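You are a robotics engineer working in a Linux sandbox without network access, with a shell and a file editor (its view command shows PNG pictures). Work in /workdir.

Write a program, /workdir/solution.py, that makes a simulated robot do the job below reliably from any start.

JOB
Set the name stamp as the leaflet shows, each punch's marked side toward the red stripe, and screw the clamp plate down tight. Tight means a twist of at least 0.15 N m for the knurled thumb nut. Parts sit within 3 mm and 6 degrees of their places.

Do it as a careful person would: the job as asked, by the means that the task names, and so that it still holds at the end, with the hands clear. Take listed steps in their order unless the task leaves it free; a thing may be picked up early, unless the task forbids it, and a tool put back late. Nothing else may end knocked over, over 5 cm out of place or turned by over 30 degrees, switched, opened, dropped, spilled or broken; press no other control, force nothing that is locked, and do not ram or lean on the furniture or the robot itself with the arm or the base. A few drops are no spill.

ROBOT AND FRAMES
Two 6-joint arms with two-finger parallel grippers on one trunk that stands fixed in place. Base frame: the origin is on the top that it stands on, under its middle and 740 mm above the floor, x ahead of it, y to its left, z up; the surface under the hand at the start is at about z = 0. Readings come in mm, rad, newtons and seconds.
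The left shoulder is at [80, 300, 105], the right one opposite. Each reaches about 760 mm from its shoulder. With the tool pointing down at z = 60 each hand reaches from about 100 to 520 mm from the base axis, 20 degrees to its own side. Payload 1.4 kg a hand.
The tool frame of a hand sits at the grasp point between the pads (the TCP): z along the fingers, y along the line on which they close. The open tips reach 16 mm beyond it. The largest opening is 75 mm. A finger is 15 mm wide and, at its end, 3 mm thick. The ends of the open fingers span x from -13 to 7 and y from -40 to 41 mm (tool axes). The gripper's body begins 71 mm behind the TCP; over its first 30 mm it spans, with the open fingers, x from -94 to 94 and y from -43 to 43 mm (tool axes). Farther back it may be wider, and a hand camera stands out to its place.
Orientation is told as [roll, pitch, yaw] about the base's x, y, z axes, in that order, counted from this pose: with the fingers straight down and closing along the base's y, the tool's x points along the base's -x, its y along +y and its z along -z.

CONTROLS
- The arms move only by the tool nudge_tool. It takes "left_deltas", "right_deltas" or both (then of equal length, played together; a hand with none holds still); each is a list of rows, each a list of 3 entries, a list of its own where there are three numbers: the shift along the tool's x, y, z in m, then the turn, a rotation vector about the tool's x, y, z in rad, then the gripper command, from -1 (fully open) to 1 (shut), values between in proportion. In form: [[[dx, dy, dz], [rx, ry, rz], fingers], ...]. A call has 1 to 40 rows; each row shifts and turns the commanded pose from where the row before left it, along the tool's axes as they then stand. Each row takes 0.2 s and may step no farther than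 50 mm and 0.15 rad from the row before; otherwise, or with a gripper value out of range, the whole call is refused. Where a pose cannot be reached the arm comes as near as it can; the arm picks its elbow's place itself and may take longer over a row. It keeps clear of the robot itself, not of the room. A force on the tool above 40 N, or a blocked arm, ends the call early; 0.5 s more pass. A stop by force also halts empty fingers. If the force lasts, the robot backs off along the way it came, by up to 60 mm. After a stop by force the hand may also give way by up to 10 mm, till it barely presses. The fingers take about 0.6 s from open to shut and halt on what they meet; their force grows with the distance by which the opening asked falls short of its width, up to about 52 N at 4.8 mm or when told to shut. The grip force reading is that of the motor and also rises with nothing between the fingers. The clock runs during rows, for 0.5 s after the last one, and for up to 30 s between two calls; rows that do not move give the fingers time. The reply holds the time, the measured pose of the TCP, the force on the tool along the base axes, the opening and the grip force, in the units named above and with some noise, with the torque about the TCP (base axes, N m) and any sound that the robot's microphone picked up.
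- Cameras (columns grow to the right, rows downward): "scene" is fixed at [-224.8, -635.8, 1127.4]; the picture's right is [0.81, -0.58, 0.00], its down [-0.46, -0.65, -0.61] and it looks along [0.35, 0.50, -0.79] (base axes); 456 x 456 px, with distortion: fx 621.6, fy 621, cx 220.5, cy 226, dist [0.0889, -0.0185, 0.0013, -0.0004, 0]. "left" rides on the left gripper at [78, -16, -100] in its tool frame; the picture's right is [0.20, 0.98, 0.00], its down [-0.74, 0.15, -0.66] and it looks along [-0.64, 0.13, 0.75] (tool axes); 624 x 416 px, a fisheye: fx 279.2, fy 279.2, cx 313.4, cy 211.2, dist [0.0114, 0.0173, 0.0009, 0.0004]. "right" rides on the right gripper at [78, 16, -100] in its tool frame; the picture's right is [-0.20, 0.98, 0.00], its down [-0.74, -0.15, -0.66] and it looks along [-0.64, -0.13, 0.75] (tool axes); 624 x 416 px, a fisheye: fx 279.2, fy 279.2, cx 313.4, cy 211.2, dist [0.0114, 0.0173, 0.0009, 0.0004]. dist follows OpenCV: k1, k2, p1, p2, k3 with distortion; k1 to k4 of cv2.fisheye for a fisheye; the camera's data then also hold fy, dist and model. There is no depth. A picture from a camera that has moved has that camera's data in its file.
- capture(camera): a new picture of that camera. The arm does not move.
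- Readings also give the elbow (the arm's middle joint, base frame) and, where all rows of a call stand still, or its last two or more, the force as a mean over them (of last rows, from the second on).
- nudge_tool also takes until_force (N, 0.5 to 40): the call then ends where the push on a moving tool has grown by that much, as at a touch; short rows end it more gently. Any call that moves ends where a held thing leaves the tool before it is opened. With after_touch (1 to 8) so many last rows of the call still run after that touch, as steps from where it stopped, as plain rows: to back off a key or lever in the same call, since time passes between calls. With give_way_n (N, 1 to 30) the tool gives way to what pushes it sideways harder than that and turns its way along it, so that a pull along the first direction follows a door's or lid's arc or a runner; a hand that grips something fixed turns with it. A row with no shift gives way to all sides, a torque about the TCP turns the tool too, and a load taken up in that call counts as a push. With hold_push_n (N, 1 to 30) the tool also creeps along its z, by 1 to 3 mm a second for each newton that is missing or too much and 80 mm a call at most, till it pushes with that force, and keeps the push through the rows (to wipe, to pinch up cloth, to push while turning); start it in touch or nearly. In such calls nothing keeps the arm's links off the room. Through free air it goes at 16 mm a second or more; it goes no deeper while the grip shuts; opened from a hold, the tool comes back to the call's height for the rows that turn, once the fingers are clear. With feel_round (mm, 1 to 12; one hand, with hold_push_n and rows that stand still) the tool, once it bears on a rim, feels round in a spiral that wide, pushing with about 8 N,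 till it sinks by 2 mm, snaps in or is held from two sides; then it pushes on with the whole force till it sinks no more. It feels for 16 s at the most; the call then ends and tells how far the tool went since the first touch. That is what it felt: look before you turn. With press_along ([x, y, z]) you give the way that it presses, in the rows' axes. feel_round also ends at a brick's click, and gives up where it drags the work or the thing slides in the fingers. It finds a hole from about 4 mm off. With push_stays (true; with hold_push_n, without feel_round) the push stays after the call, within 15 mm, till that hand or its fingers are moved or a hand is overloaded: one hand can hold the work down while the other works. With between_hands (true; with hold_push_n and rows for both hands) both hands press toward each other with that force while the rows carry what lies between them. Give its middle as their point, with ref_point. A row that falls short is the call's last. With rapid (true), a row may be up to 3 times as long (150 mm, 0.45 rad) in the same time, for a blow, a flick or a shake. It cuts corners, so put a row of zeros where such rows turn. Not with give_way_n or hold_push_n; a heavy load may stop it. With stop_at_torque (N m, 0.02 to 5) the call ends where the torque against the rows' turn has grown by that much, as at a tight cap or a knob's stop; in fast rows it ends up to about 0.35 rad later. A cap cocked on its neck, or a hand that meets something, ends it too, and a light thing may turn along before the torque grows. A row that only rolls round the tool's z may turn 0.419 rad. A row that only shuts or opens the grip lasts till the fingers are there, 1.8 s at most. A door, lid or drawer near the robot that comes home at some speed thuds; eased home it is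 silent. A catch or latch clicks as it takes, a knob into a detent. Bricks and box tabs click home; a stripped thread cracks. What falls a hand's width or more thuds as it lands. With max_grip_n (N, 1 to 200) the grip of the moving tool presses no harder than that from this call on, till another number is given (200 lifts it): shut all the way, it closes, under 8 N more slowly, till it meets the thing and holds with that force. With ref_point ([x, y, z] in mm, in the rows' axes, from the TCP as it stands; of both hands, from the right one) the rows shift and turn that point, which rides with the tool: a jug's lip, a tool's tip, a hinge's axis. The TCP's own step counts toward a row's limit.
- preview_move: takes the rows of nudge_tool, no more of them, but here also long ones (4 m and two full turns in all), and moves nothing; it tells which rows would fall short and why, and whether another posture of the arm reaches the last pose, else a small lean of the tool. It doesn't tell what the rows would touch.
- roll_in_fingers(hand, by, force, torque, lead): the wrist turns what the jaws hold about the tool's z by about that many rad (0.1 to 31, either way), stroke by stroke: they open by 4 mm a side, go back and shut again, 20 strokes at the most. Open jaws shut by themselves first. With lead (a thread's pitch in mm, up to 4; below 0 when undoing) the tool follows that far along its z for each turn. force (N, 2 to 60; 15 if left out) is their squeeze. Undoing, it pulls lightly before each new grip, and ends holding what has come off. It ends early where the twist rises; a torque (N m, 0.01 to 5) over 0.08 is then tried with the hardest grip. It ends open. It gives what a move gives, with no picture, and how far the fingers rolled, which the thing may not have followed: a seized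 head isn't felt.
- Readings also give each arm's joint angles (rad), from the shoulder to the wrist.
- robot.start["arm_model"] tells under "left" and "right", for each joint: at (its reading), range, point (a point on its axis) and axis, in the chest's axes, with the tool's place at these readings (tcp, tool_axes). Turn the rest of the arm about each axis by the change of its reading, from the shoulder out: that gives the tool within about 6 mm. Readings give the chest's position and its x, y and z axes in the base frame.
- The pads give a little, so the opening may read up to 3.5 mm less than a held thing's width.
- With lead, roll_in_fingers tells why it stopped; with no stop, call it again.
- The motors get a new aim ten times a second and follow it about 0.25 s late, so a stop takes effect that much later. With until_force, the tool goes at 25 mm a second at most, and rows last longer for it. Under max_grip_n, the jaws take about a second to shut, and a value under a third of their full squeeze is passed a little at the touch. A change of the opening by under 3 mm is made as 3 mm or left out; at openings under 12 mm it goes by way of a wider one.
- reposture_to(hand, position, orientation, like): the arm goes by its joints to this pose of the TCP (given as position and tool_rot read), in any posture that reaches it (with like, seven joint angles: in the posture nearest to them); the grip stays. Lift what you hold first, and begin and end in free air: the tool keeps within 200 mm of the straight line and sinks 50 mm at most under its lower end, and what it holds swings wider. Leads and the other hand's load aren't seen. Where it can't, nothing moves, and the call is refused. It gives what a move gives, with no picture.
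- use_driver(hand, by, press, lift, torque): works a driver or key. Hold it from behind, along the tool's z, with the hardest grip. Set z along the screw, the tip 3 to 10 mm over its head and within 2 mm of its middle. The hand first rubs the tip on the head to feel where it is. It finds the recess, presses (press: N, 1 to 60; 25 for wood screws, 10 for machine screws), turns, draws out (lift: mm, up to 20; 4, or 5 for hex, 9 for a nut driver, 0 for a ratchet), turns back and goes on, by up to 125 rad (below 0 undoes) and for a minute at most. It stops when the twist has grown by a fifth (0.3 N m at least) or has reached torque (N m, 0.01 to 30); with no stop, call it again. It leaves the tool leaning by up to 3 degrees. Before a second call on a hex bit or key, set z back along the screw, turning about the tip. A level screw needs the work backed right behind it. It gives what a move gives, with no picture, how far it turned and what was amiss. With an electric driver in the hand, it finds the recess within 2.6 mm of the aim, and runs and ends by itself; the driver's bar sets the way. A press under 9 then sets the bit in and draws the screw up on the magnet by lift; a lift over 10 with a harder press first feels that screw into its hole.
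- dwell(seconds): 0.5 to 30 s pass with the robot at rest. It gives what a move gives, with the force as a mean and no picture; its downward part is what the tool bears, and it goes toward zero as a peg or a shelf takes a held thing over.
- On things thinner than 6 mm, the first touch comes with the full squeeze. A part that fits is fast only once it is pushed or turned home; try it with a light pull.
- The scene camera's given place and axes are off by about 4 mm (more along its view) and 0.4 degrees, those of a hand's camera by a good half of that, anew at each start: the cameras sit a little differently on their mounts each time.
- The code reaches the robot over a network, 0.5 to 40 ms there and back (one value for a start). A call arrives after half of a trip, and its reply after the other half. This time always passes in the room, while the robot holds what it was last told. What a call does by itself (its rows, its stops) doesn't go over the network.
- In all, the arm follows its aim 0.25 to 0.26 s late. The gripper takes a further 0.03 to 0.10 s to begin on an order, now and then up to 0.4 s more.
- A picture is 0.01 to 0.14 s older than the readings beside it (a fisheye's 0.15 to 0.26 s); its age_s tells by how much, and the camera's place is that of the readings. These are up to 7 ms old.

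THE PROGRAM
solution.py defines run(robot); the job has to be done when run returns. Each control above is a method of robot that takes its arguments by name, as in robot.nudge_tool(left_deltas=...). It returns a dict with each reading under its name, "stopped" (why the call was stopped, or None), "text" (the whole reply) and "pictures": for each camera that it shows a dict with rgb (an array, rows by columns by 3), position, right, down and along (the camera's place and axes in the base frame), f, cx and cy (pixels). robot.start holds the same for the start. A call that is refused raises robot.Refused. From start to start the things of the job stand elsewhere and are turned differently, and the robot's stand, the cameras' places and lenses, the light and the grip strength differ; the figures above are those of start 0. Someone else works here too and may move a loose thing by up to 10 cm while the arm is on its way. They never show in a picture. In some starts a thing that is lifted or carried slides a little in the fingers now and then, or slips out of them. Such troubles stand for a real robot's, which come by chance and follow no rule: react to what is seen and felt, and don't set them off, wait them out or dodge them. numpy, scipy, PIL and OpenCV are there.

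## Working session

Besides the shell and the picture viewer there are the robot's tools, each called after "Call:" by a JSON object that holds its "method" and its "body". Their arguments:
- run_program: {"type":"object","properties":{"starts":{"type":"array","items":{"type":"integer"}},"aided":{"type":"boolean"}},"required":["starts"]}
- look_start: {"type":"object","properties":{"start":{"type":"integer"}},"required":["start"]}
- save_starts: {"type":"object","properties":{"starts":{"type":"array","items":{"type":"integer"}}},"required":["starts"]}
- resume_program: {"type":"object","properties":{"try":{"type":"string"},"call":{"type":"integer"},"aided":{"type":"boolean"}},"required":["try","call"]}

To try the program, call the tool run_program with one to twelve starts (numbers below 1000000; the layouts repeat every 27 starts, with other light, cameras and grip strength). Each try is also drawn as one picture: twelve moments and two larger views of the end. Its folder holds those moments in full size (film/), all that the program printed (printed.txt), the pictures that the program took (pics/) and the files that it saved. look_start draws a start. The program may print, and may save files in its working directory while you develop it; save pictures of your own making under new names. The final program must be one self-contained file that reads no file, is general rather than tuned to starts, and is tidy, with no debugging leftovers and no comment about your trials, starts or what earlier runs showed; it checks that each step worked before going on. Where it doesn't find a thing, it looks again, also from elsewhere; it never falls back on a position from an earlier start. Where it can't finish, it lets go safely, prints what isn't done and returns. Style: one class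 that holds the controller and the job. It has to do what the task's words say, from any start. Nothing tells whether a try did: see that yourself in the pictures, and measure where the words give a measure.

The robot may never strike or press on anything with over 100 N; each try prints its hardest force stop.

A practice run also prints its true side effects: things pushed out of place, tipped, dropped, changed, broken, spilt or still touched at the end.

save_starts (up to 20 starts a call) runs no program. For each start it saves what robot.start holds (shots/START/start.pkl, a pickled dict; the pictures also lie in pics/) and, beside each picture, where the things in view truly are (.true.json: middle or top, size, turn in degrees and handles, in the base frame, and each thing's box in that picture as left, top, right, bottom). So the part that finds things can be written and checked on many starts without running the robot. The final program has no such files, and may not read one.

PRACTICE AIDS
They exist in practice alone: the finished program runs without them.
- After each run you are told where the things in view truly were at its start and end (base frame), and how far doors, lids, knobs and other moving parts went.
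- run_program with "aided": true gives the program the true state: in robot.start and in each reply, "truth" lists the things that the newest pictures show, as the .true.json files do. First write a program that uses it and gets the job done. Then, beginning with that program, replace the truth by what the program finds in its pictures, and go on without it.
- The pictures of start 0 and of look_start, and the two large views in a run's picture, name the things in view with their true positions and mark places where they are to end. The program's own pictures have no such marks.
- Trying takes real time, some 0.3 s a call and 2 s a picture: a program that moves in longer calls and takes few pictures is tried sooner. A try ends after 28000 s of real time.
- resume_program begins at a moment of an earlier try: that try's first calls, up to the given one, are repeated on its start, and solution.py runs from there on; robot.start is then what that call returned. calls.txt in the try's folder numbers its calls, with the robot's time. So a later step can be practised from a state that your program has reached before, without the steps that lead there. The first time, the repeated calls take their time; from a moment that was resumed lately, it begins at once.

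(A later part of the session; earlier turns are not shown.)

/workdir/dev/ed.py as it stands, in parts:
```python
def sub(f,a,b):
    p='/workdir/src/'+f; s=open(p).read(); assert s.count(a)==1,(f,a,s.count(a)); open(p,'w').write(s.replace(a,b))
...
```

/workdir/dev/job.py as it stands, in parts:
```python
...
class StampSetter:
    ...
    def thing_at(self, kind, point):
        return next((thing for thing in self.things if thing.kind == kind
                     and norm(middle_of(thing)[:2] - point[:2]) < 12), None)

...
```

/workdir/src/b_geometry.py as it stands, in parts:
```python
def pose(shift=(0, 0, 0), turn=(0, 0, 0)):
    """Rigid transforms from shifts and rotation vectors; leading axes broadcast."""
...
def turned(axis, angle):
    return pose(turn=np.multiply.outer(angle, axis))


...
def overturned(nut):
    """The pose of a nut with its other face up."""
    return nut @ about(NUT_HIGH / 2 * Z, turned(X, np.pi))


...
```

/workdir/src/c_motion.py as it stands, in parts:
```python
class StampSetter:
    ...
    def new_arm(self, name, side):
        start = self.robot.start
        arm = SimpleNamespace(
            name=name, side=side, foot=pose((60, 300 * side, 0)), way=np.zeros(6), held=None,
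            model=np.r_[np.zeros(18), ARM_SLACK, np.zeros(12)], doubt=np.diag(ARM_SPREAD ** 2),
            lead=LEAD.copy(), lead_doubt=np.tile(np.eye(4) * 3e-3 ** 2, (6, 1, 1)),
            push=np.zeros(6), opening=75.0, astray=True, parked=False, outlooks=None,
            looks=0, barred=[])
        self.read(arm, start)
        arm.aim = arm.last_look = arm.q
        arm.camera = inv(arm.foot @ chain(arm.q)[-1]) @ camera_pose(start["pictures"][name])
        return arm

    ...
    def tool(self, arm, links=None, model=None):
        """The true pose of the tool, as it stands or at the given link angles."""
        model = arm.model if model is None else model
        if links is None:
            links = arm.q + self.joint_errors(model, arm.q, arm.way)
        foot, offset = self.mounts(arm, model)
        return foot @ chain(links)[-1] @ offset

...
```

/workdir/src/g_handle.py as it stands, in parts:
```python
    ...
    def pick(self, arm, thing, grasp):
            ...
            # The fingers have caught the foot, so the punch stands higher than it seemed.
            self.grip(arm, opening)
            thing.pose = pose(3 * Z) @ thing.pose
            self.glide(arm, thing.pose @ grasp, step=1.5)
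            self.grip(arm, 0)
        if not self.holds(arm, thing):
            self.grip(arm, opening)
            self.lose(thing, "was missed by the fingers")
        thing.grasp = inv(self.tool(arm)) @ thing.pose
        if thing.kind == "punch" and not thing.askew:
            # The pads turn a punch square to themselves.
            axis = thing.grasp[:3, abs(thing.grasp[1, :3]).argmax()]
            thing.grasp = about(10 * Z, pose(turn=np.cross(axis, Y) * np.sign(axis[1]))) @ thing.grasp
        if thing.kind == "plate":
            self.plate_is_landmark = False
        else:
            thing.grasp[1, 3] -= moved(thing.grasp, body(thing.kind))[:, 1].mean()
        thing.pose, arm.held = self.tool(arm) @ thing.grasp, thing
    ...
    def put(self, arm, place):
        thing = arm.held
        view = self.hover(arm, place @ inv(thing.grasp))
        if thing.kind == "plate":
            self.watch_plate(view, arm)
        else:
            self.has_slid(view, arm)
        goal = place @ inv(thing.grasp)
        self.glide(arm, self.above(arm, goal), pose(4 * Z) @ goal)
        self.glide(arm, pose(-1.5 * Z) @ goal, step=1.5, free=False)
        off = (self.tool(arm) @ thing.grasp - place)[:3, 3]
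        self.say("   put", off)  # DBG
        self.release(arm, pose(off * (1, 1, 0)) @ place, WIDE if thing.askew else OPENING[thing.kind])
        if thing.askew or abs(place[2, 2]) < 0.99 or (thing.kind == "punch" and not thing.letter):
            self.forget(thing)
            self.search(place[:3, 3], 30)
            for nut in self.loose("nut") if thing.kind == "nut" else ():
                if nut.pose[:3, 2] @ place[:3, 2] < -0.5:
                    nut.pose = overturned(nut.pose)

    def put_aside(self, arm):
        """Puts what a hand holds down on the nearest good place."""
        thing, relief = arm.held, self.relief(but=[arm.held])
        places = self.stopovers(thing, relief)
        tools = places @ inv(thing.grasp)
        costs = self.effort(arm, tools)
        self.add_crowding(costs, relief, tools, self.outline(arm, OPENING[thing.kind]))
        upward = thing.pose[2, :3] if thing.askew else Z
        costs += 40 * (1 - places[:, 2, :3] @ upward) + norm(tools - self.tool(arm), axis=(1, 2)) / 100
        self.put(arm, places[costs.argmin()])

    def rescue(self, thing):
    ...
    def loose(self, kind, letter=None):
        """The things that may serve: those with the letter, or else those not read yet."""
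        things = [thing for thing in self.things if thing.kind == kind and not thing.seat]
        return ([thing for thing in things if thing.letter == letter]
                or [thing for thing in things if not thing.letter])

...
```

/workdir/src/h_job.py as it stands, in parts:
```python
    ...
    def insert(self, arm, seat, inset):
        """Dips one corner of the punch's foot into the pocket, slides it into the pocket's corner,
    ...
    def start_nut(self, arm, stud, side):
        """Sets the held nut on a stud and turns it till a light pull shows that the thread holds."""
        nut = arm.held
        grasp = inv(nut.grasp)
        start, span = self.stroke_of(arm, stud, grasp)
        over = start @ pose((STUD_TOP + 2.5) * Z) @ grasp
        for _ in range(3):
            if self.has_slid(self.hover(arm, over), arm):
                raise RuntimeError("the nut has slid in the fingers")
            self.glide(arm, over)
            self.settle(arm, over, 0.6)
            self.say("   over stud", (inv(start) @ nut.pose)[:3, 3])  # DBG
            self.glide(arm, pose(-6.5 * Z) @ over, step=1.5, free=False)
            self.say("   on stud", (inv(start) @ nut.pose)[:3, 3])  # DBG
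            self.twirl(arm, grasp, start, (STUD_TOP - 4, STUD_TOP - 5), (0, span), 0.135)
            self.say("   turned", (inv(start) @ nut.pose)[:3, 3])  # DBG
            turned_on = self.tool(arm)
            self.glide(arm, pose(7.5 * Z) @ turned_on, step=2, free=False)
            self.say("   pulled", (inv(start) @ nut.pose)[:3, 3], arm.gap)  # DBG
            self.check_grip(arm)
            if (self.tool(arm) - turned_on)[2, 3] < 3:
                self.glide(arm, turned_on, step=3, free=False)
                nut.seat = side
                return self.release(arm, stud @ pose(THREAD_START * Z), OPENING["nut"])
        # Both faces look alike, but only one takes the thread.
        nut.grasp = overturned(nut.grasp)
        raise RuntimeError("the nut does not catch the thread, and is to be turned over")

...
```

Call:
{"method": "run_program", "body": {"starts": [0,5,12,21,23,7], "aided": true}}

```text
start 0: the program ran to its end; ended at 576 s after 289 calls; force stops 0; side effects: none; picture: runs/024_start0/film.png
truly, at the start (base frame, mm): letter punch middle [223.0, -336.0, 25.0], turned -54.0 degrees; letter punch middle [398.0, 201.0, 25.0], turned -53.0 degrees; letter punch middle [160.0, 103.0, 16.0], turned -21.0 degrees; letter punch middle [318.0, 99.0, 25.0], turned 90.0 degrees; letter punch middle [342.0, 156.0, 25.0], turned 174.0 degrees; letter punch middle [493.0, -276.0, 25.0], turned 100.0 degrees; letter punch middle [437.0, 258.0, 25.0], turned -17.0 degrees; letter punch middle [444.0, 96.0, 25.0], turned 41.0 degrees; letter punch middle [236.0, 225.0, 25.0], turned 177.0 degrees; letter punch middle [477.0, -12.0, 25.0], turned -133.0 degrees; letter punch middle [165.0, -53.0, 16.0], turned -60.0 degrees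; letter punch middle [442.0, 15.0, 25.0], turned -61.0 degrees; clamp plate middle [260.0, 0.0, 22.0], turned -90.0 degrees; knurled thumb nut middle [488.0, 32.0, 14.0], turned 168.0 degrees; knurled thumb nut middle [467.0, -143.0, 14.0], turned 55.0 degrees; spare punch middle [326.0, -276.0, 25.0], turned -85.0 degrees
truly, at the end (base frame, mm): letter punch middle [223.0, -336.0, 25.0], turned -54.0 degrees; letter punch middle [398.0, 201.0, 25.0], turned -53.0 degrees; letter punch middle [160.0, 103.0, 16.0], turned -21.0 degrees; letter punch middle [318.0, 99.0, 25.0], turned 90.0 degrees; letter punch middle [170.0, -259.0, 16.0], turned -154.0 degrees; letter punch middle [342.0, 156.0, 25.0], turned 174.0 degrees; letter punch middle [493.0, -276.0, 25.0], turned 100.0 degrees; letter punch middle [437.0, 258.0, 25.0], turned -17.0 degrees; letter punch middle [444.0, 96.0, 25.0], turned 41.0 degrees; letter punch middle [236.0, 225.0, 25.0], turned 177.0 degrees; letter punch middle [477.0, -12.0, 25.0], turned -133.0 degrees; letter punch middle [165.0, -53.0, 16.0], turned -60.0 degrees; letter punch middle [442.0, 15.0, 25.0], turned -61.0 degrees; clamp plate middle [375.0, 1.0, 30.0], turned -90.0 degrees; knurled thumb nut middle [374.0, 112.0, 38.0], turned 20.0 degrees; knurled thumb nut middle [467.0, -143.0, 14.0], turned 55.0 degrees
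Trouble with the left nut: stopped in row 20 (right hand): the held thing left the tool; the commanded pose is now the measured one.

start 5: the program ran to its end; ended at 437 s after 222 calls; force stops 0; side effects: mark nut0 is still touched; picture: runs/024_start5/film.png
truly, at the start (base frame, mm): letter punch middle [273.0, -303.0, 25.0], turned 136.0 degrees; letter punch middle [497.0, 277.0, 25.0], turned -146.0 degrees; letter punch middle [188.0, 40.0, 25.0], turned 15.0 degrees; letter punch middle [432.0, 57.0, 25.0], turned -131.0 degrees; letter punch middle [194.0, -96.0, 25.0], turned 67.0 degrees; letter punch middle [470.0, 42.0, 25.0], turned -44.0 degrees; letter punch middle [419.0, -206.0, 25.0], turned -115.0 degrees; letter punch middle [373.0, 334.0, 25.0], turned 35.0 degrees; letter punch middle [504.0, -157.0, 25.0], turned -28.0 degrees; letter punch middle [237.0, 359.0, 25.0], turned -112.0 degrees; letter punch middle [400.0, 250.0, 25.0], turned -129.0 degrees; letter punch middle [255.0, -179.0, 25.0], turned -39.0 degrees; letter punch middle [478.0, -83.0, 25.0], turned -27.0 degrees; clamp plate middle [260.0, 50.0, 22.0], turned -90.0 degrees; knurled thumb nut middle [479.0, 87.0, 14.0], turned -168.0 degrees; knurled thumb nut middle [465.0, -39.0, 14.0], turned -2.0 degrees
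truly, at the end (base frame, mm): letter punch middle [273.0, -303.0, 25.0], turned 136.0 degrees; letter punch middle [497.0, 277.0, 25.0], turned -146.0 degrees; letter punch middle [188.0, 40.0, 25.0], turned 15.0 degrees; letter punch middle [432.0, 57.0, 25.0], turned -131.0 degrees; letter punch middle [194.0, -96.0, 25.0], turned 67.0 degrees; letter punch middle [470.0, 42.0, 25.0], turned -44.0 degrees; letter punch middle [419.0, -206.0, 25.0], turned -115.0 degrees; letter punch middle [373.0, 334.0, 25.0], turned 35.0 degrees; letter punch middle [504.0, -157.0, 25.0], turned -28.0 degrees; letter punch middle [255.0, -179.0, 25.0], turned -39.0 degrees; letter punch middle [478.0, -83.0, 25.0], turned -27.0 degrees; clamp plate middle [376.0, 51.0, 30.0], turned -90.0 degrees; knurled thumb nut middle [375.0, 162.0, 51.0], turned 94.0 degrees; knurled thumb nut middle [465.0, -39.0, 14.0], turned -2.0 degrees; stamp holder middle [375.0, 50.0, 26.0], turned -90.0 degrees; green felt board middle [345.0, 50.0, 10.0], turned -90.0 degrees
Trouble with the left nut: the nut does not catch the thread, and is to be turned over.
Trouble with the left nut: a pose is out of reach.
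Trouble with the left nut: a pose is out of reach.
Trouble with the left nut: a pose is out of reach.
Trouble with the left nut: a pose is out of reach.
Trouble with the left nut: a pose is out of reach.
Trouble with the left nut: a pose is out of reach.
Trouble with the left nut: a pose is out of reach.
Trouble with clearing the hands: a pose is out of reach.
Trouble with clearing the hands: a pose is out of reach.
Trouble with clearing the hands: a pose is out of reach.
Trouble with clearing the hands: a pose is out of reach.
Not done: the left nut.

start 12: the program ran to its end; ended at 402 s after 193 calls; force stops 0; side effects: mark nut1 is still touched; picture: runs/024_start12/film.png
truly, at the start (base frame, mm): letter punch middle [143.0, -161.0, 25.0], turned -23.0 degrees; letter punch middle [261.0, 16.0, 25.0], turned -29.0 degrees; letter punch middle [115.0, 24.0, 16.0], turned -31.0 degrees; letter punch middle [390.0, 270.0, 25.0], turned 34.0 degrees; letter punch middle [152.0, -198.0, 25.0], turned -75.0 degrees; letter punch middle [385.0, -5.0, 25.0], turned 28.0 degrees; letter punch middle [350.0, -292.0, 25.0], turned 14.0 degrees; letter punch middle [443.0, 285.0, 25.0], turned 137.0 degrees; letter punch middle [314.0, -164.0, 25.0], turned 7.0 degrees; letter punch middle [149.0, 92.0, 25.0], turned -126.0 degrees; letter punch middle [435.0, 158.0, 25.0], turned 90.0 degrees; letter punch middle [232.0, -285.0, 25.0], turned 32.0 degrees; letter punch middle [398.0, 70.0, 25.0], turned -30.0 degrees; clamp plate middle [210.0, 50.0, 22.0], turned -90.0 degrees; knurled thumb nut middle [402.0, 219.0, 14.0], turned -79.0 degrees; knurled thumb nut middle [426.0, -23.0, 14.0], turned 173.0 degrees
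truly, at the end (base frame, mm): letter punch middle [143.0, -161.0, 25.0], turned -23.0 degrees; letter punch middle [261.0, 16.0, 25.0], turned -29.0 degrees; letter punch middle [115.0, 24.0, 16.0], turned -31.0 degrees; letter punch middle [390.0, 270.0, 25.0], turned 34.0 degrees; letter punch middle [152.0, -198.0, 25.0], turned -75.0 degrees; letter punch middle [385.0, -5.0, 25.0], turned 28.0 degrees; letter punch middle [350.0, -292.0, 25.0], turned 14.0 degrees; letter punch middle [443.0, 285.0, 25.0], turned 137.0 degrees; letter punch middle [314.0, -164.0, 25.0], turned 7.0 degrees; letter punch middle [149.0, 92.0, 25.0], turned -126.0 degrees; letter punch middle [435.0, 158.0, 25.0], turned 90.0 degrees; letter punch middle [232.0, -285.0, 25.0], turned 32.0 degrees; letter punch middle [398.0, 70.0, 25.0], turned -30.0 degrees; clamp plate middle [325.0, 51.0, 30.0], turned -90.0 degrees; knurled thumb nut middle [402.0, 219.0, 14.0], turned -79.0 degrees; knurled thumb nut middle [326.0, 163.0, 52.0], turned 24.0 degrees
Trouble with the left nut: the nut does not catch the thread, and is to be turned over.
Trouble with the left nut: a pose is out of reach.
Trouble with the left nut: a pose is out of reach.
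Trouble with the left nut: a pose is out of reach.
Trouble with the left nut: a pose is out of reach.
Trouble with the left nut: a pose is out of reach.
Trouble with the left nut: a pose is out of reach.
Trouble with the left nut: a pose is out of reach.
Trouble with clearing the hands: a pose is out of reach.
Trouble with clearing the hands: a pose is out of reach.
Trouble with clearing the hands: a pose is out of reach.
Trouble with clearing the hands: a pose is out of reach.
Not done: the left nut.

start 21: the program ran to its end; ended at 267 s after 139 calls; force stops 0; side effects: mark nut0 is still touched; picture: runs/024_start21/film.png
truly, at the start (base frame, mm): letter punch middle [233.0, -359.0, 25.0], turned -111.0 degrees; letter punch middle [491.0, 9.0, 25.0], turned -67.0 degrees; letter punch middle [220.0, 296.0, 25.0], turned -122.0 degrees; letter punch middle [407.0, 108.0, 25.0], turned -68.0 degrees; letter punch middle [207.0, -13.0, 25.0], turned 88.0 degrees; letter punch middle [462.0, 54.0, 25.0], turned 178.0 degrees; letter punch middle [439.0, -338.0, 25.0], turned 162.0 degrees; letter punch middle [419.0, 249.0, 25.0], turned -87.0 degrees; letter punch middle [312.0, -172.0, 25.0], turned 112.0 degrees; letter punch middle [270.0, 315.0, 25.0], turned -70.0 degrees; letter punch middle [504.0, 85.0, 25.0], turned -52.0 degrees; letter punch middle [204.0, -261.0, 25.0], turned -34.0 degrees; letter punch middle [440.0, -124.0, 25.0], turned -23.0 degrees; clamp plate middle [260.0, -50.0, 22.0], turned -90.0 degrees; knurled thumb nut middle [467.0, -52.0, 14.0], turned -76.0 degrees; knurled thumb nut middle [476.0, -207.0, 14.0], turned -160.0 degrees
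truly, at the end (base frame, mm): letter punch middle [233.0, -359.0, 25.0], turned -111.0 degrees; letter punch middle [491.0, 9.0, 25.0], turned -67.0 degrees; letter punch middle [220.0, 296.0, 25.0], turned -122.0 degrees; letter punch middle [407.0, 108.0, 25.0], turned -68.0 degrees; letter punch middle [207.0, -13.0, 25.0], turned 88.0 degrees; letter punch middle [462.0, 54.0, 25.0], turned 178.0 degrees; letter punch middle [439.0, -338.0, 25.0], turned 162.0 degrees; letter punch middle [419.0, 249.0, 25.0], turned -87.0 degrees; letter punch middle [312.0, -172.0, 25.0], turned 112.0 degrees; letter punch middle [270.0, 315.0, 25.0], turned -70.0 degrees; letter punch middle [504.0, 85.0, 25.0], turned -52.0 degrees; letter punch middle [204.0, -261.0, 25.0], turned -34.0 degrees; letter punch middle [440.0, -124.0, 25.0], turned -23.0 degrees; clamp plate middle [374.0, -51.0, 30.0], turned -90.0 degrees; knurled thumb nut middle [451.0, -50.0, 98.0], turned -127.0 degrees; knurled thumb nut middle [476.0, -207.0, 14.0], turned -160.0 degrees
Trouble with the left nut: a pose is out of reach.
Trouble with the left nut: a pose is out of reach.
Trouble with the left nut: a pose is out of reach.
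Trouble with the left nut: a pose is out of reach.
Trouble with the left nut: a pose is out of reach.
Trouble with the left nut: a pose is out of reach.
Trouble with the left nut: a pose is out of reach.
Trouble with the left nut: a pose is out of reach.
Trouble with clearing the hands: a pose is out of reach.
Trouble with clearing the hands: a pose is out of reach.
Trouble with clearing the hands: a pose is out of reach.
Trouble with clearing the hands: a pose is out of reach.
Not done: the left nut.

start 23: the program ran to its end; ended at 576 s after 263 calls; force stops 0; side effects: mark nut1 is still touched; picture: runs/024_start23/film.png
truly, at the start (base frame, mm): letter punch middle [224.0, -215.0, 25.0], turned 169.0 degrees; letter punch middle [365.0, 162.0, 25.0], turned -126.0 degrees; letter punch middle [162.0, -51.0, 16.0], turned -67.0 degrees; letter punch middle [501.0, 39.0, 25.0], turned -59.0 degrees; letter punch middle [205.0, -373.0, 25.0], turned 57.0 degrees; letter punch middle [438.0, -98.0, 25.0], turned -3.0 degrees; letter punch middle [436.0, -308.0, 25.0], turned 47.0 degrees; letter punch middle [408.0, 204.0, 25.0], turned -127.0 degrees; letter punch middle [502.0, -278.0, 25.0], turned 38.0 degrees; letter punch middle [264.0, 262.0, 25.0], turned 87.0 degrees; letter punch middle [314.0, -37.0, 25.0], turned 74.0 degrees; letter punch middle [285.0, -358.0, 25.0], turned -40.0 degrees; letter punch middle [427.0, -183.0, 25.0], turned 179.0 degrees; clamp plate middle [260.0, -50.0, 22.0], turned -90.0 degrees; knurled thumb nut middle [466.0, 178.0, 14.0], turned 41.0 degrees; knurled thumb nut middle [477.0, -160.0, 14.0], turned -153.0 degrees
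truly, at the end (base frame, mm): letter punch middle [224.0, -215.0, 25.0], turned 169.0 degrees; letter punch middle [365.0, 162.0, 25.0], turned -126.0 degrees; letter punch middle [162.0, -51.0, 16.0], turned -67.0 degrees; letter punch middle [501.0, 39.0, 25.0], turned -59.0 degrees; letter punch middle [205.0, -373.0, 25.0], turned 57.0 degrees; letter punch middle [438.0, -98.0, 25.0], turned -3.0 degrees; letter punch middle [436.0, -308.0, 25.0], turned 47.0 degrees; letter punch middle [408.0, 204.0, 25.0], turned -127.0 degrees; letter punch middle [502.0, -278.0, 25.0], turned 38.0 degrees; letter punch middle [264.0, 262.0, 25.0], turned 87.0 degrees; letter punch middle [314.0, -37.0, 25.0], turned 74.0 degrees; letter punch middle [285.0, -358.0, 25.0], turned -40.0 degrees; letter punch middle [427.0, -183.0, 25.0], turned 179.0 degrees; clamp plate middle [375.0, -50.0, 30.0], turned -90.0 degrees; knurled thumb nut middle [466.0, 178.0, 14.0], turned 41.0 degrees; knurled thumb nut middle [375.0, 62.0, 50.0], turned 176.0 degrees
Trouble with the left nut: the nut does not catch the thread, and is to be turned over.
Trouble with the left nut: a pose is out of reach.
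Trouble with the left nut: a pose is out of reach.
Trouble with the left nut: a pose is out of reach.
Trouble with the left nut: a pose is out of reach.
Trouble with the left nut: a pose is out of reach.
Trouble with the left nut: a pose is out of reach.
Trouble with the left nut: a pose is out of reach.
Trouble with clearing the hands: a pose is out of reach.
Trouble with clearing the hands: a pose is out of reach.
Trouble with clearing the hands: a pose is out of reach.
Trouble with clearing the hands: a pose is out of reach.
Not done: the left nut.

start 7: the program ran to its end; ended at 343 s after 170 calls; force stops 0; side effects: mark nut0 is still touched; picture: runs/024_start7/film.png
truly, at the start (base frame, mm): letter punch middle [149.0, -125.0, 25.0], turned 90.0 degrees; letter punch middle [398.0, 219.0, 25.0], turned -132.0 degrees; letter punch middle [196.0, 186.0, 25.0], turned -180.0 degrees; letter punch middle [449.0, 121.0, 25.0], turned -110.0 degrees; letter punch middle [121.0, 113.0, 16.0], turned -53.0 degrees; letter punch middle [353.0, 226.0, 25.0], turned -74.0 degrees; letter punch middle [358.0, -328.0, 25.0], turned 24.0 degrees; letter punch middle [351.0, 292.0, 25.0], turned 74.0 degrees; letter punch middle [357.0, -204.0, 25.0], turned 112.0 degrees; letter punch middle [155.0, 169.0, 25.0], turned 48.0 degrees; letter punch middle [355.0, 160.0, 25.0], turned 8.0 degrees; letter punch middle [181.0, -225.0, 25.0], turned 106.0 degrees; letter punch middle [435.0, -230.0, 25.0], turned -56.0 degrees; clamp plate middle [210.0, 0.0, 22.0], turned -90.0 degrees; knurled thumb nut middle [403.0, 123.0, 14.0], turned -81.0 degrees; knurled thumb nut middle [389.0, -126.0, 14.0], turned 56.0 degrees
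truly, at the end (base frame, mm): letter punch middle [149.0, -125.0, 25.0], turned 91.0 degrees; letter punch middle [398.0, 219.0, 25.0], turned -132.0 degrees; letter punch middle [196.0, 186.0, 25.0], turned -180.0 degrees; letter punch middle [449.0, 121.0, 25.0], turned -110.0 degrees; letter punch middle [121.0, 113.0, 16.0], turned -53.0 degrees; letter punch middle [353.0, 226.0, 25.0], turned -74.0 degrees; letter punch middle [358.0, -328.0, 25.0], turned 24.0 degrees; letter punch middle [351.0, 292.0, 25.0], turned 74.0 degrees; letter punch middle [357.0, -204.0, 25.0], turned 112.0 degrees; letter punch middle [155.0, 169.0, 25.0], turned 48.0 degrees; letter punch middle [355.0, 160.0, 25.0], turned 8.0 degrees; letter punch middle [181.0, -225.0, 25.0], turned 106.0 degrees; letter punch middle [435.0, -230.0, 25.0], turned -56.0 degrees; clamp plate middle [325.0, 1.0, 30.0], turned -90.0 degrees; knurled thumb nut middle [325.0, 113.0, 52.0], turned 171.0 degrees; knurled thumb nut middle [389.0, -126.0, 14.0], turned 56.0 degrees
Trouble with the left nut: the nut does not catch the thread, and is to be turned over.
Trouble with the left nut: a pose is out of reach.
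Trouble with the left nut: a pose is out of reach.
Trouble with the left nut: a pose is out of reach.
Trouble with the left nut: a pose is out of reach.
Trouble with the left nut: a pose is out of reach.
Trouble with the left nut: a pose is out of reach.
Trouble with the left nut: a pose is out of reach.
Trouble with clearing the hands: a pose is out of reach.
Trouble with clearing the hands: a pose is out of reach.
Trouble with clearing the hands: a pose is out of reach.
Trouble with clearing the hands: a pose is out of reach.
Not done: the left nut.
```

```bash
cd /workdir && for s in 0 5 21 23; do echo "=== $s"; grep -n -A200 "== the left nut" runs/024_start$s/log.txt | cut -c1-230 | grep -v "regrip\|stroke\|twist" | head -48; done
```

```text
=== 0
23:84 159 == the left nut real 165 cpu 21 MB 348
24-84 159   plan nut [143.  32.] inf direct left 385
25-84 159   rescue nut [142.8   31.97  14.55] 5.8 left 340.0250448735353 20.0 9.0 3.3699427576475
26-87 179    measure nut None [-0.2  -0.13  0.    0.    0.   -0.  ] 0.74
27-89 183    down 46.0 [-0.76 -1.25 -0.07]
28-93 187    at grasp [-0.31  0.48 -0.81  0.19  0.06 -0.12]
29-94 188    holds 24.1 [-0.59  0.16 -0.91  0.23  0.02  0.24]
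30-99 199    put [-0.44 -0.29  1.58]
31-103 204 strays punch []
32-103 204 strays nut [([98.0, 152.0], 165)]
33-105 206   examine nut [ 98.18 152.25  19.9 ] 2 match 0.80 rival 0.00 free 0.81 [100.26 153.05   9.2 ] [0. 0. 1.] [100.49 153.13   9.4 ] [-0.03 -0.02  1.  ]
34-105 206 things R(-110,225) I(53,201) S(-4,155) D(-122,-336) A(-175,-259) K(-19,-276) E(-19,-180) A(132,-12) S(-180,-53) V(-186,102) B(99,96) S(97,14) L(-19,-228) H(148,-276) A(92,258) R(-27,99) spare~(122,-143) nut(100,153)
35-105 206   plan nut [100. 153.] inf direct left 386
36-105 206   rescue nut [100.26 153.05  14.55] 4.7 left 10.000736613927508 5.0 6.0 3.9112504298908326
37-108 219    measure nut None [-0.34 -0.2   0.    0.    0.    0.  ] 0.79
38-110 224    down 58.0 [-0.43 -0.02 -0.88]
39-110 224    at grasp [-0.43 -0.02 -0.88  0.03 -0.08  0.03]
40-111 225    holds 24.4 [-0.79  0.39 -0.85  0.23  0.05 -0.2 ]
41-116 234    put [-1.52  0.45 -1.03]
42-120 240 strays punch []
43-120 240 strays nut [([99.0, 152.0], 178), ([229.0, 295.0], 24)]
44-122 242   examine nut [ 98.7  152.04  19.9 ] 2 match 0.79 rival 0.00 free 0.81 [100.79 152.33   9.2 ] [0. 0. 1.] [100.97 152.24   9.52] [-0.05  0.01  1.  ]
45-122 242 things R(-110,225) I(53,200) S(-4,155) D(-122,-336) A(-175,-259) K(-19,-276) E(-19,-180) A(132,-12) S(-180,-53) V(-186,102) B(99,96) S(97,14) L(-19,-228) H(148,-276) A(92,257) R(-27,99) spare~(122,-143) nut(101,152)
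46-122 242   plan nut [101. 152.] 46.8 left -130.0 4.5 -> [-101.  148.] [-0.64 -0.77  0.  ] 2 116
47-126 249    measure nut None [-0.05 -0.79 -0.    0.    0.    0.  ] 0.71
48-128 254    down 39.0 [-0.75 -0.18  0.8 ]
49-129 255    at grasp [-0.07 -0.12  0.44  0.04 -0.07 -0.07]
50-130 256    holds 24.6 [-0.54  0.08  0.18 -0.16 -0.08 -0.14]
51-135 269    put [ 0.93  0.81 -0.67]
52-139 277 strays punch []
53-139 277 strays nut [([-115.0, 153.0], 32)]
54-141 279   examine nut [-115.25  152.75   19.9 ] 2 match 0.53 rival 0.00 free 0.59 [-108.43  140.24   21.66] [0.57 0.82 0.  ] [-107.97  137.84   18.93] [ 0.66  0.75 -0.05]
55-143 282   examine nut [-115.25  152.75   19.9 ] 3 match 0.51 rival 0.00 free 0.52 [-113.21  143.59   21.66] [0.65 0.76 0.  ] [-105.77  151.92   22.  ] [-0.64 -0.76 -0.04]
56-145 285   examine nut [-115.25  152.75   19.9 ] 3 match 0.51 rival 0.00 free 0.52 [-106.24  151.85   21.66] [-0.65 -0.76  0.  ] [-112.98  143.95   21.43] [0.65 0.76 0.03]
57-145 285 things R(-110,225) I(53,200) S(-4,155) D(-122,-336) A(-175,-259) K(-19,-276) E(-19,-180) A(132,-12) S(-180,-53) V(-186,102) B(99,96) S(97,14) L(-19,-228) H(148,-276) A(92,257) R(-27,99) spare~(122,-143) nut~(-106,152)
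58-145 285   plan nut [-106.  152.] 17.4 right -70.0 0.0 -> [-112. -204.] [0.   0.71 0.71] 1 17
59-150 301    measure nut None [ 0.12  0.   -0.06  0.   -0.   -0.  ] 0.57
60-152 306    down 51.0 [-0.46  0.5  -0.34]
61-152 306    at grasp [-0.46  0.5  -0.34 -0.02 -0.23  0.03]
62-153 308    holds 24.6 [-0.59  0.49 -0.29 -0.02 -0.22  0.03]
63-158 322    put [ 0.36  1.34 -1.68]
64-162 327 strays punch []
65-162 327 strays nut [([-113.0, -207.0], 154)]
66-164 329   examine nut [-112.7  -207.18   19.9 ] 2 match 0.70 rival 0.00 free 0.81 [-113.08 -207.76    9.2 ] [0. 0. 1.] [-114.73 -209.27   10.99] [0.21 0.17 0.96]
67-164 329 things R(-110,225) I(53,200) S(-4,155) D(-122,-336) A(-175,-259) K(-19,-276) E(-19,-181) A(132,-12) S(-180,-53) V(-186,102) B(99,96) S(97,14) L(-19,-228) H(148,-276) A(92,257) R(-27,99) spare~(122,-143) nut(-113,-208)
68-164 329   plan nut [-113. -208.] 19.0 right 0.0 1.5 -> [-112.    0.] [0. 0. 1.] 1 72
69-168 338    measure nut None [-0.17 -0.1   0.    0.    0.    0.  ] 0.77
70-170 343    down 51.0 [ 0.45  0.7  -0.02]
=== 5
26:95 185 == the left nut real 173 cpu 22 MB 362
27-95 185   plan nut [134.  37.] inf direct left 362
28-95 185   rescue nut [134.02  37.17  14.55] 5.2 left 310.0228350317527 20.0 9.0 0.21201694163802126
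29-98 202    measure nut None [ 0.56 -0.07  0.    0.   -0.   -0.  ] 0.76
30-100 208    down 58.0 [ 1.93  1.1  -0.41]
31-102 209    at grasp [ 1.02 -0.15 -0.    0.05 -0.16 -0.12]
32-103 210    holds 24.8 [ 0.67  0.01 -0.2   0.02 -0.17 -0.23]
33-109 222    put [ 0.04  0.51 -0.36]
34-113 227 strays punch []
35-113 227 strays nut [([111.0, 60.0], 166)]
36-115 229   examine nut [111.16  59.78  19.9 ] 2 match 0.81 rival 0.00 free 0.83 [112.91  61.51   9.2 ] [0. 0. 1.] [112.91  61.46   9.64] [-0.02 -0.    1.  ]
37-115 229 things R(-108,309) A(55,200) S(125,-8) D(-72,-353) K(-19,-276) L(-19,-228) S(-89,-228) S(133,-133) R(87,6) A(-151,-146) E(-19,-180) V(-157,-10) H(75,-256) B(159,-207) A(29,284) I(152,227) A(45,211) L(213,210) spare~(120
38-115 229   plan nut [113.  62.] 45.6 left 140.0 4.5 -> [-59. -32.] [ 0.64 -0.77  0.  ] 2 88
39-119 238    measure nut None [ 0.34  0.46  0.    0.    0.   -0.  ] 0.8
40-121 243    down 45.0 [ 3.38  0.27 -2.13]
41-126 248    at grasp [ 2.84  0.13 -1.67  0.18  0.63  0.17]
42-127 249    holds 24.2 [ 2.36  1.12 -1.59 -0.14  0.37 -0.07]
43-133 264    put [ 1.65  0.49 -1.46]
44-137 270 strays punch []
45-137 270 strays nut [([-51.0, -35.0], 167)]
46-139 273   examine nut [-51.4  -34.87  19.9 ] 2 match 0.49 rival 0.00 free 0.52 [-56.23 -29.36  21.66] [ 0.64 -0.77  0.  ] [-56.56 -30.57  20.1 ] [ 0.65 -0.76 -0.01]
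47-141 275   examine nut [-51.4  -34.87  19.9 ] 3 match 0.52 rival 0.00 free 0.54 [-56.38 -29.8   21.66] [ 0.66 -0.75  0.  ] [-56.3  -29.96  21.01] [ 0.66 -0.75  0.01]
48-141 275 things R(-108,309) A(55,200) S(125,-8) D(-72,-353) K(-19,-276) L(-19,-228) S(-89,-228) S(133,-133) R(87,6) A(-151,-146) E(-19,-180) V(-157,-10) H(75,-256) B(159,-207) A(29,284) I(152,227) A(45,211) L(213,210) spare~(120
49-141 275   plan nut [-56. -30.] 17.2 right 70.0 0.0 -> [-95.  -4.] [-0.24  0.66  0.71] 1 52
50-146 289    measure nut None [ 0.51  0.   -0.31  0.   -0.   -0.  ] 0.47
51-148 294    down 45.0 [ 1.39  1.22 -1.26]
52-149 295    at grasp [ 0.05  0.61  0.22  0.02  0.01 -0.05]
53-150 296    holds 24.8 [-0.12  0.4   0.39  0.06  0.12 -0.  ]
54-155 310    put [-1.05  0.22 -0.93]
55-159 315 strays punch []
56-159 315 strays nut [([-93.0, -9.0], 185)]
57-161 317   examine nut [-93.39  -9.28  19.9 ] 2 match 0.76 rival 0.00 free 0.79 [-94.2   -8.02   9.2 ] [0. 0. 1.] [-93.99  -7.84   9.77] [-0.02 -0.04  1.  ]
58-161 317 things R(-108,309) A(55,200) S(125,-8) D(-72,-353) K(-19,-276) L(-19,-228) S(-89,-228) S(133,-133) R(87,6) A(-151,-146) E(-19,-180) V(-157,-10) H(75,-256) B(159,-207) A(29,284) I(152,227) A(45,211) L(213,210) spare~(120
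59-161 317   plan nut [-94.  -8.] 4.6 direct left 0.0 0.0
60-165 332    measure nut None [ 0.18 -0.85  0.    0.    0.    0.  ] 0.71
61-170 340    down 51.0 [ 0.54  2.05 -1.83]
62-173 342    at grasp [ 0.65  0.08 -1.05  0.08 -0.    0.05]
63-174 344    holds 24.8 [ 0.26  0.33 -1.25  0.09 -0.05  0.23]
64-184 362    over stud [-0.29  0.68 44.2 ]
65-185 364    on stud [-0.47  0.76 44.01]
66-186 371    turned [-0.13 -0.21 36.34]
67-187 372    pulled [-0.51  0.21 43.37] 24.8
68-196 388    over stud [-1.04  1.32 44.47]
69-197 390    on stud [-0.5   2.03 44.3 ]
70-198 397    turned [-0.23  0.02 37.51]
71-199 399    pulled [-0.46  0.43 43.8 ] 24.8
72-208 415    over stud [ 0.01  0.43 44.47]
73-209 417    on stud [ 0.54  0.18 43.89]
=== 21
26:81 147 == the left nut real 152 cpu 20 MB 360
27-81 147   plan nut [122.  -2.] inf direct left 374
28-81 147   rescue nut [121.85  -2.15  14.55] 5.4 right 20.001473227855016 15.0 9.0 3.0021169638142333
29-84 166    measure nut None [-0.5   0.49  0.    0.   -0.    0.  ] 0.8
30-86 171    down 58.0 [ 0.12 -0.11 -0.52]
31-86 171    at grasp [ 0.12 -0.11 -0.52  0.22  0.16 -0.06]
32-87 172    holds 24.6 [ 0.31 -0.33  0.25  0.32  0.16 -0.12]
33-92 181    put [-1.61  1.07 -0.28]
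34-96 186 strays punch []
35-96 186 strays nut [([107.0, -4.0], 171)]
36-98 188   examine nut [107.01  -4.29  19.9 ] 2 match 0.82 rival 0.00 free 0.83 [109.67  -3.61   9.2 ] [0. 0. 1.] [109.81  -3.69   9.43] [-0.02  0.01  1.  ]
37-98 188 things V(-125,346) R(-75,365) R(62,158) A(159,135) I(146,59) D(-112,-309) A(-138,37) S(-141,-211) S(95,-74) B(-33,-122) K(-19,-276) H(94,-288) E(-19,-180) S(117,104) A(74,299) L(-19,-228) L(218,-81) spare~(131,-157) nut(
38-98 188   plan nut [110.  -4.] 47.4 right -130.0 4.5 -> [ -97. -145.] [ 0.87 -0.5   0.  ] 2 108
39-102 197    measure nut None [ 0.16  0.02  0.    0.   -0.    0.  ] 0.64
40-104 202    down 51.0 [-1.52 -0.96 -0.44]
41-105 203    at grasp [-0.52  0.02  0.29 -0.08 -0.15 -0.18]
42-106 204    holds 24.5 [ 0.58  0.09  0.66  0.12 -0.19  0.4 ]
43-111 217    put [-0.57  1.42 -0.45]
44-115 222 strays punch []
45-115 222 strays nut [([-90.0, -149.0], 97)]
46-117 224   examine nut [ -90.21 -149.01   19.9 ] 2 match 0.51 rival 0.00 free 0.52 [ -96.44 -146.12   21.66] [ 0.86 -0.51  0.  ] [ -96.43 -146.16   22.41] [ 0.86 -0.51  0.01]
47-119 226   examine nut [ -90.21 -149.01   19.9 ] 3 match 0.55 rival 0.00 free 0.56 [ -87.06 -151.29   21.66] [-0.86  0.51  0.  ] [ -87.08 -151.75   21.76] [-0.87  0.49 -0.03]
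48-119 226 things V(-125,346) R(-75,365) R(62,158) A(159,135) I(146,59) D(-112,-309) A(-138,37) S(-141,-211) S(95,-74) B(-32,-121) K(-19,-276) H(94,-288) E(-18,-180) S(117,104) A(74,299) L(-19,-228) L(218,-81) spare~(131,-157) nut
49-119 226   plan nut [ -96. -146.] inf direct left 376
50-119 226   rescue nut [ -91.66 -148.56   26.12] 0.1 right 60.00441968356504 0.0 0.0 0.6810386958169031
51-122 240    measure nut None [-0.51 -0.    0.02  0.   -0.   -0.  ] 0.76
52-124 245    down 58.0 [ 0.28  0.25 -0.12]
53-124 245    at grasp [ 0.28  0.25 -0.12  0.08  0.07  0.03]
54-125 246    holds 10.2 [ 0.19  0.3   0.07  0.08  0.07 -0.03]
55-126 248 TROUBLE the left nut a pose is out of reach
56:126 248 == the left nut real 289 cpu 55 MB 410
57-127 249 TROUBLE the left nut a pose is out of reach
58:127 249 == the left nut real 290 cpu 55 MB 410
59-128 250 TROUBLE the left nut a pose is out of reach
60:128 250 == the left nut real 291 cpu 55 MB 410
61-129 251 TROUBLE the left nut a pose is out of reach
62:129 251 == the left nut real 292 cpu 55 MB 410
63-130 252 TROUBLE the left nut a pose is out of reach
64:130 252 == the left nut real 293 cpu 55 MB 410
65-131 254 TROUBLE the left nut a pose is out of reach
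66:131 254 == the left nut real 294 cpu 55 MB 410
67-132 254 TROUBLE the left nut a pose is out of reach
68:132 254 == the left nut real 295 cpu 55 MB 410
69-133 256 TROUBLE the left nut a pose is out of reach
70-133 256 == clearing the hands real 297 cpu 56 MB 410
71-136 264 TROUBLE clearing the hands a pose is out of reach
72-136 264 == clearing the hands real 308 cpu 56 MB 410
73-137 265 TROUBLE clearing the hands a pose is out of reach
=== 23
24:76 151 == the left nut real 155 cpu 19 MB 335
25-76 151   plan nut [ 132. -110.] inf direct left 354
26-76 151   rescue nut [ 131.95 -109.82   14.55] 5.1 right 20.001473227855016 10.0 6.0 2.778387623578606
27-79 173    measure nut None [ 0.29 -0.25  0.    0.    0.   -0.  ] 0.79
28-82 178    down 58.0 [-1.29  0.49 -3.28]
29-84 180    at grasp [ 0.93  0.27 -0.2  -0.08 -0.02 -0.03]
30-85 182    holds 24.5 [1.31 0.28 0.25 0.07 0.03 0.25]
31-91 193    put [ 0.44  0.14 -0.52]
32-95 198 strays punch []
33-95 198 strays nut [([110.0, -183.0], 166)]
34-97 201   examine nut [ 110.2  -183.05   19.9 ] 2 match 0.78 rival 0.00 free 0.80 [ 112.65 -184.55    9.2 ] [0. 0. 1.] [ 112.8  -184.47    9.54] [-0.03  0.01  1.  ]
35-97 201 things R(-82,312) I(20,212) A(-141,-323) S(-60,-307) V(-183,-2) S(93,-48) A(-31,13) B(157,-228) H(91,-257) K(-19,-276) D(-122,-164) S(82,-133) E(-19,-180) A(63,254) R(156,89) L(-20,-228) spare~(121,228) nut(113,-185)
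36-97 201   plan nut [ 113. -185.] inf direct left 358
37-97 201   rescue nut [ 112.65 -184.55   14.55] 5.0 right 320.02357164568025 5.0 6.0 4.012511656151068
38-100 215    measure nut None [-0.41 -0.25  0.   -0.   -0.    0.  ] 0.81
39-102 219    down 58.0 [-1.14  1.5  -0.45]
40-104 221    at grasp [ 0.72 -0.02 -0.44  0.07  0.1  -0.21]
41-105 223    holds 24.5 [ 1.22 -0.19 -0.56  0.13  0.22 -0.22]
42-110 234    put [0.45 0.17 0.36]
43-114 239 strays punch []
44-114 239 strays nut [([44.0, -179.0], 168)]
45-116 241   examine nut [  44.21 -179.06   19.9 ] 2 match 0.79 rival 0.00 free 0.80 [  44.1  -175.54    9.2 ] [0. 0. 1.] [  44.3  -175.04    9.04] [-0.01 -0.04  1.  ]
46-116 241 things R(-82,312) I(20,212) A(-141,-323) S(-60,-307) V(-183,-2) S(93,-48) A(-31,13) B(157,-228) H(91,-257) K(-19,-276) D(-122,-164) S(82,-133) E(-19,-180) A(63,254) R(156,89) L(-20,-228) spare~(121,228) nut(44,-176)
47-116 241   plan nut [  44. -176.] inf direct left 379
48-116 241   rescue nut [  44.1  -175.54   14.55] 3.5 right 60.00441968356504 0.0 6.0 0.23574591844547063
49-119 255    measure nut None [ 0.04  0.19  0.   -0.   -0.    0.  ] 0.78
50-121 260    down 58.0 [-2.15 -1.21 -1.96]
51-122 261    at grasp [-0.37 -0.36 -0.58  0.12  0.1   0.06]
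52-123 262    holds 24.1 [ 0.33  0.03  0.26  0.02  0.27 -0.1 ]
53-128 275    put [ 0.12 -0.33  1.41]
54-132 281 strays punch []
55-132 281 strays nut [([37.0, -184.0], 141)]
56-134 283   examine nut [  36.92 -184.04   19.9 ] 2 match 0.72 rival 0.00 free 0.78 [  35.46 -182.1     9.2 ] [0. 0. 1.] [  34.2  -181.12    9.44] [ 0.14 -0.11  0.99]
57-134 283 things R(-82,312) I(20,212) A(-141,-323) S(-60,-307) V(-183,-2) S(93,-48) A(-31,13) B(157,-228) H(91,-257) K(-19,-276) D(-122,-164) S(82,-133) E(-19,-180) A(63,254) R(156,89) L(-20,-228) spare~(121,228) nut(35,-182)
58-134 283   plan nut [  35. -182.] inf direct left 362
59-134 283   rescue nut [  35.46 -182.1    14.55] 4.0 right 310.0228350317527 0.0 6.0 3.512065473169482
60-137 310    measure nut None [ 0.31  0.06 -0.    0.   -0.    0.  ] 0.8
61-139 315    down 58.0 [-1.01  0.34 -0.89]
62-141 317    at grasp [-0.66  0.36 -0.78 -0.21  0.01 -0.2 ]
63-142 318    holds 24.5 [-0.14  0.05  0.79 -0.03  0.17 -0.38]
64-147 331    put [-1.04  0.39 -0.28]
65-151 338 strays punch []
66-151 338 strays nut [([42.0, -174.0], 147)]
67-153 340   examine nut [  41.85 -173.88   19.9 ] 2 match 0.74 rival 0.00 free 0.84 [  42.36 -173.63    9.2 ] [0. 0. 1.] [  43.88 -175.59    9.22] [-0.16  0.2   0.97]
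68-153 340 things R(-82,312) I(20,212) A(-141,-323) S(-60,-307) V(-183,-2) S(93,-48) A(-31,13) B(157,-228) H(91,-257) K(-19,-276) D(-121,-165) S(82,-133) E(-19,-180) A(63,254) R(156,89) L(-19,-228) spare~(121,228) nut(42,-174)
69-153 340   plan nut [  42. -174.] inf direct left 347
70-153 340   rescue nut [  42.36 -173.63   14.55] 3.9 right 110.00810275320259 0.0 6.0 3.5688332205275843
71-156 364    measure nut None [-0.09  0.11  0.   -0.   -0.    0.  ] 0.77
```

```bash
cd /workdir && python3 - <<'E'
import sys; sys.path.insert(0,'dev')
from ed import *
sub('b_geometry.py',"turned(X, np.pi))","turned(Y, np.pi))")
sub('h_job.py',"        nut.grasp = overturned(nut.grasp)\n","        nut.pose, nut.grasp = overturned(nut.pose), overturned(nut.grasp)\n")
sub('g_handle.py',"""            for nut in self.loose("nut") if thing.kind == "nut" else ():
                if nut.pose[:3, 2] @ place[:3, 2] < -0.5:
                    nut.pose = overturned(nut.pose)
""","""            nut = self.thing_at("nut", place[:3, 3])
            if nut and nut.pose[:3, 2] @ place[:3, 2] < -0.5:
                nut.pose = overturned(nut.pose)
""")
sub('g_handle.py','''"""Puts what a hand holds down on the nearest good place."""''','''"""Puts what a hand holds down on the nearest good place, or else back where it was."""''')
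sub('g_handle.py',"        self.put(arm, places[costs.argmin()])\n","        self.put(arm, places[costs.argmin()] if costs.min() < np.inf else arm.picked_at @ thing.grasp)\n")
sub('g_handle.py',"        thing.grasp = inv(self.tool(arm)) @ thing.pose\n        if thing.kind == \"punch\" and not","        arm.picked_at = self.tool(arm)\n        thing.grasp = inv(arm.picked_at) @ thing.pose\n        if thing.kind == \"punch\" and not")
sub('c_motion.py',"            looks=0, barred=[])","            looks=0, barred=[], picked_at=None, window=None)")
E
cat > dev/sc3.py <<'E'


class Flip(Dev):
    """notes the nuts as overturned, so that one is turned over twice"""

    def screw_nut(s, side):
        if not hasattr(s, "only"):
            s.only = True
            for nut in s.loose("nut"):
                if nut.pose[2, 2] > 0.99:
                    nut.pose = overturned(nut.pose)
        super().screw_nut(side)


Scenario, LIMIT = Flip, 3000
E
sh build.sh dev dev/sc3.py
```

```text
(no output)
```

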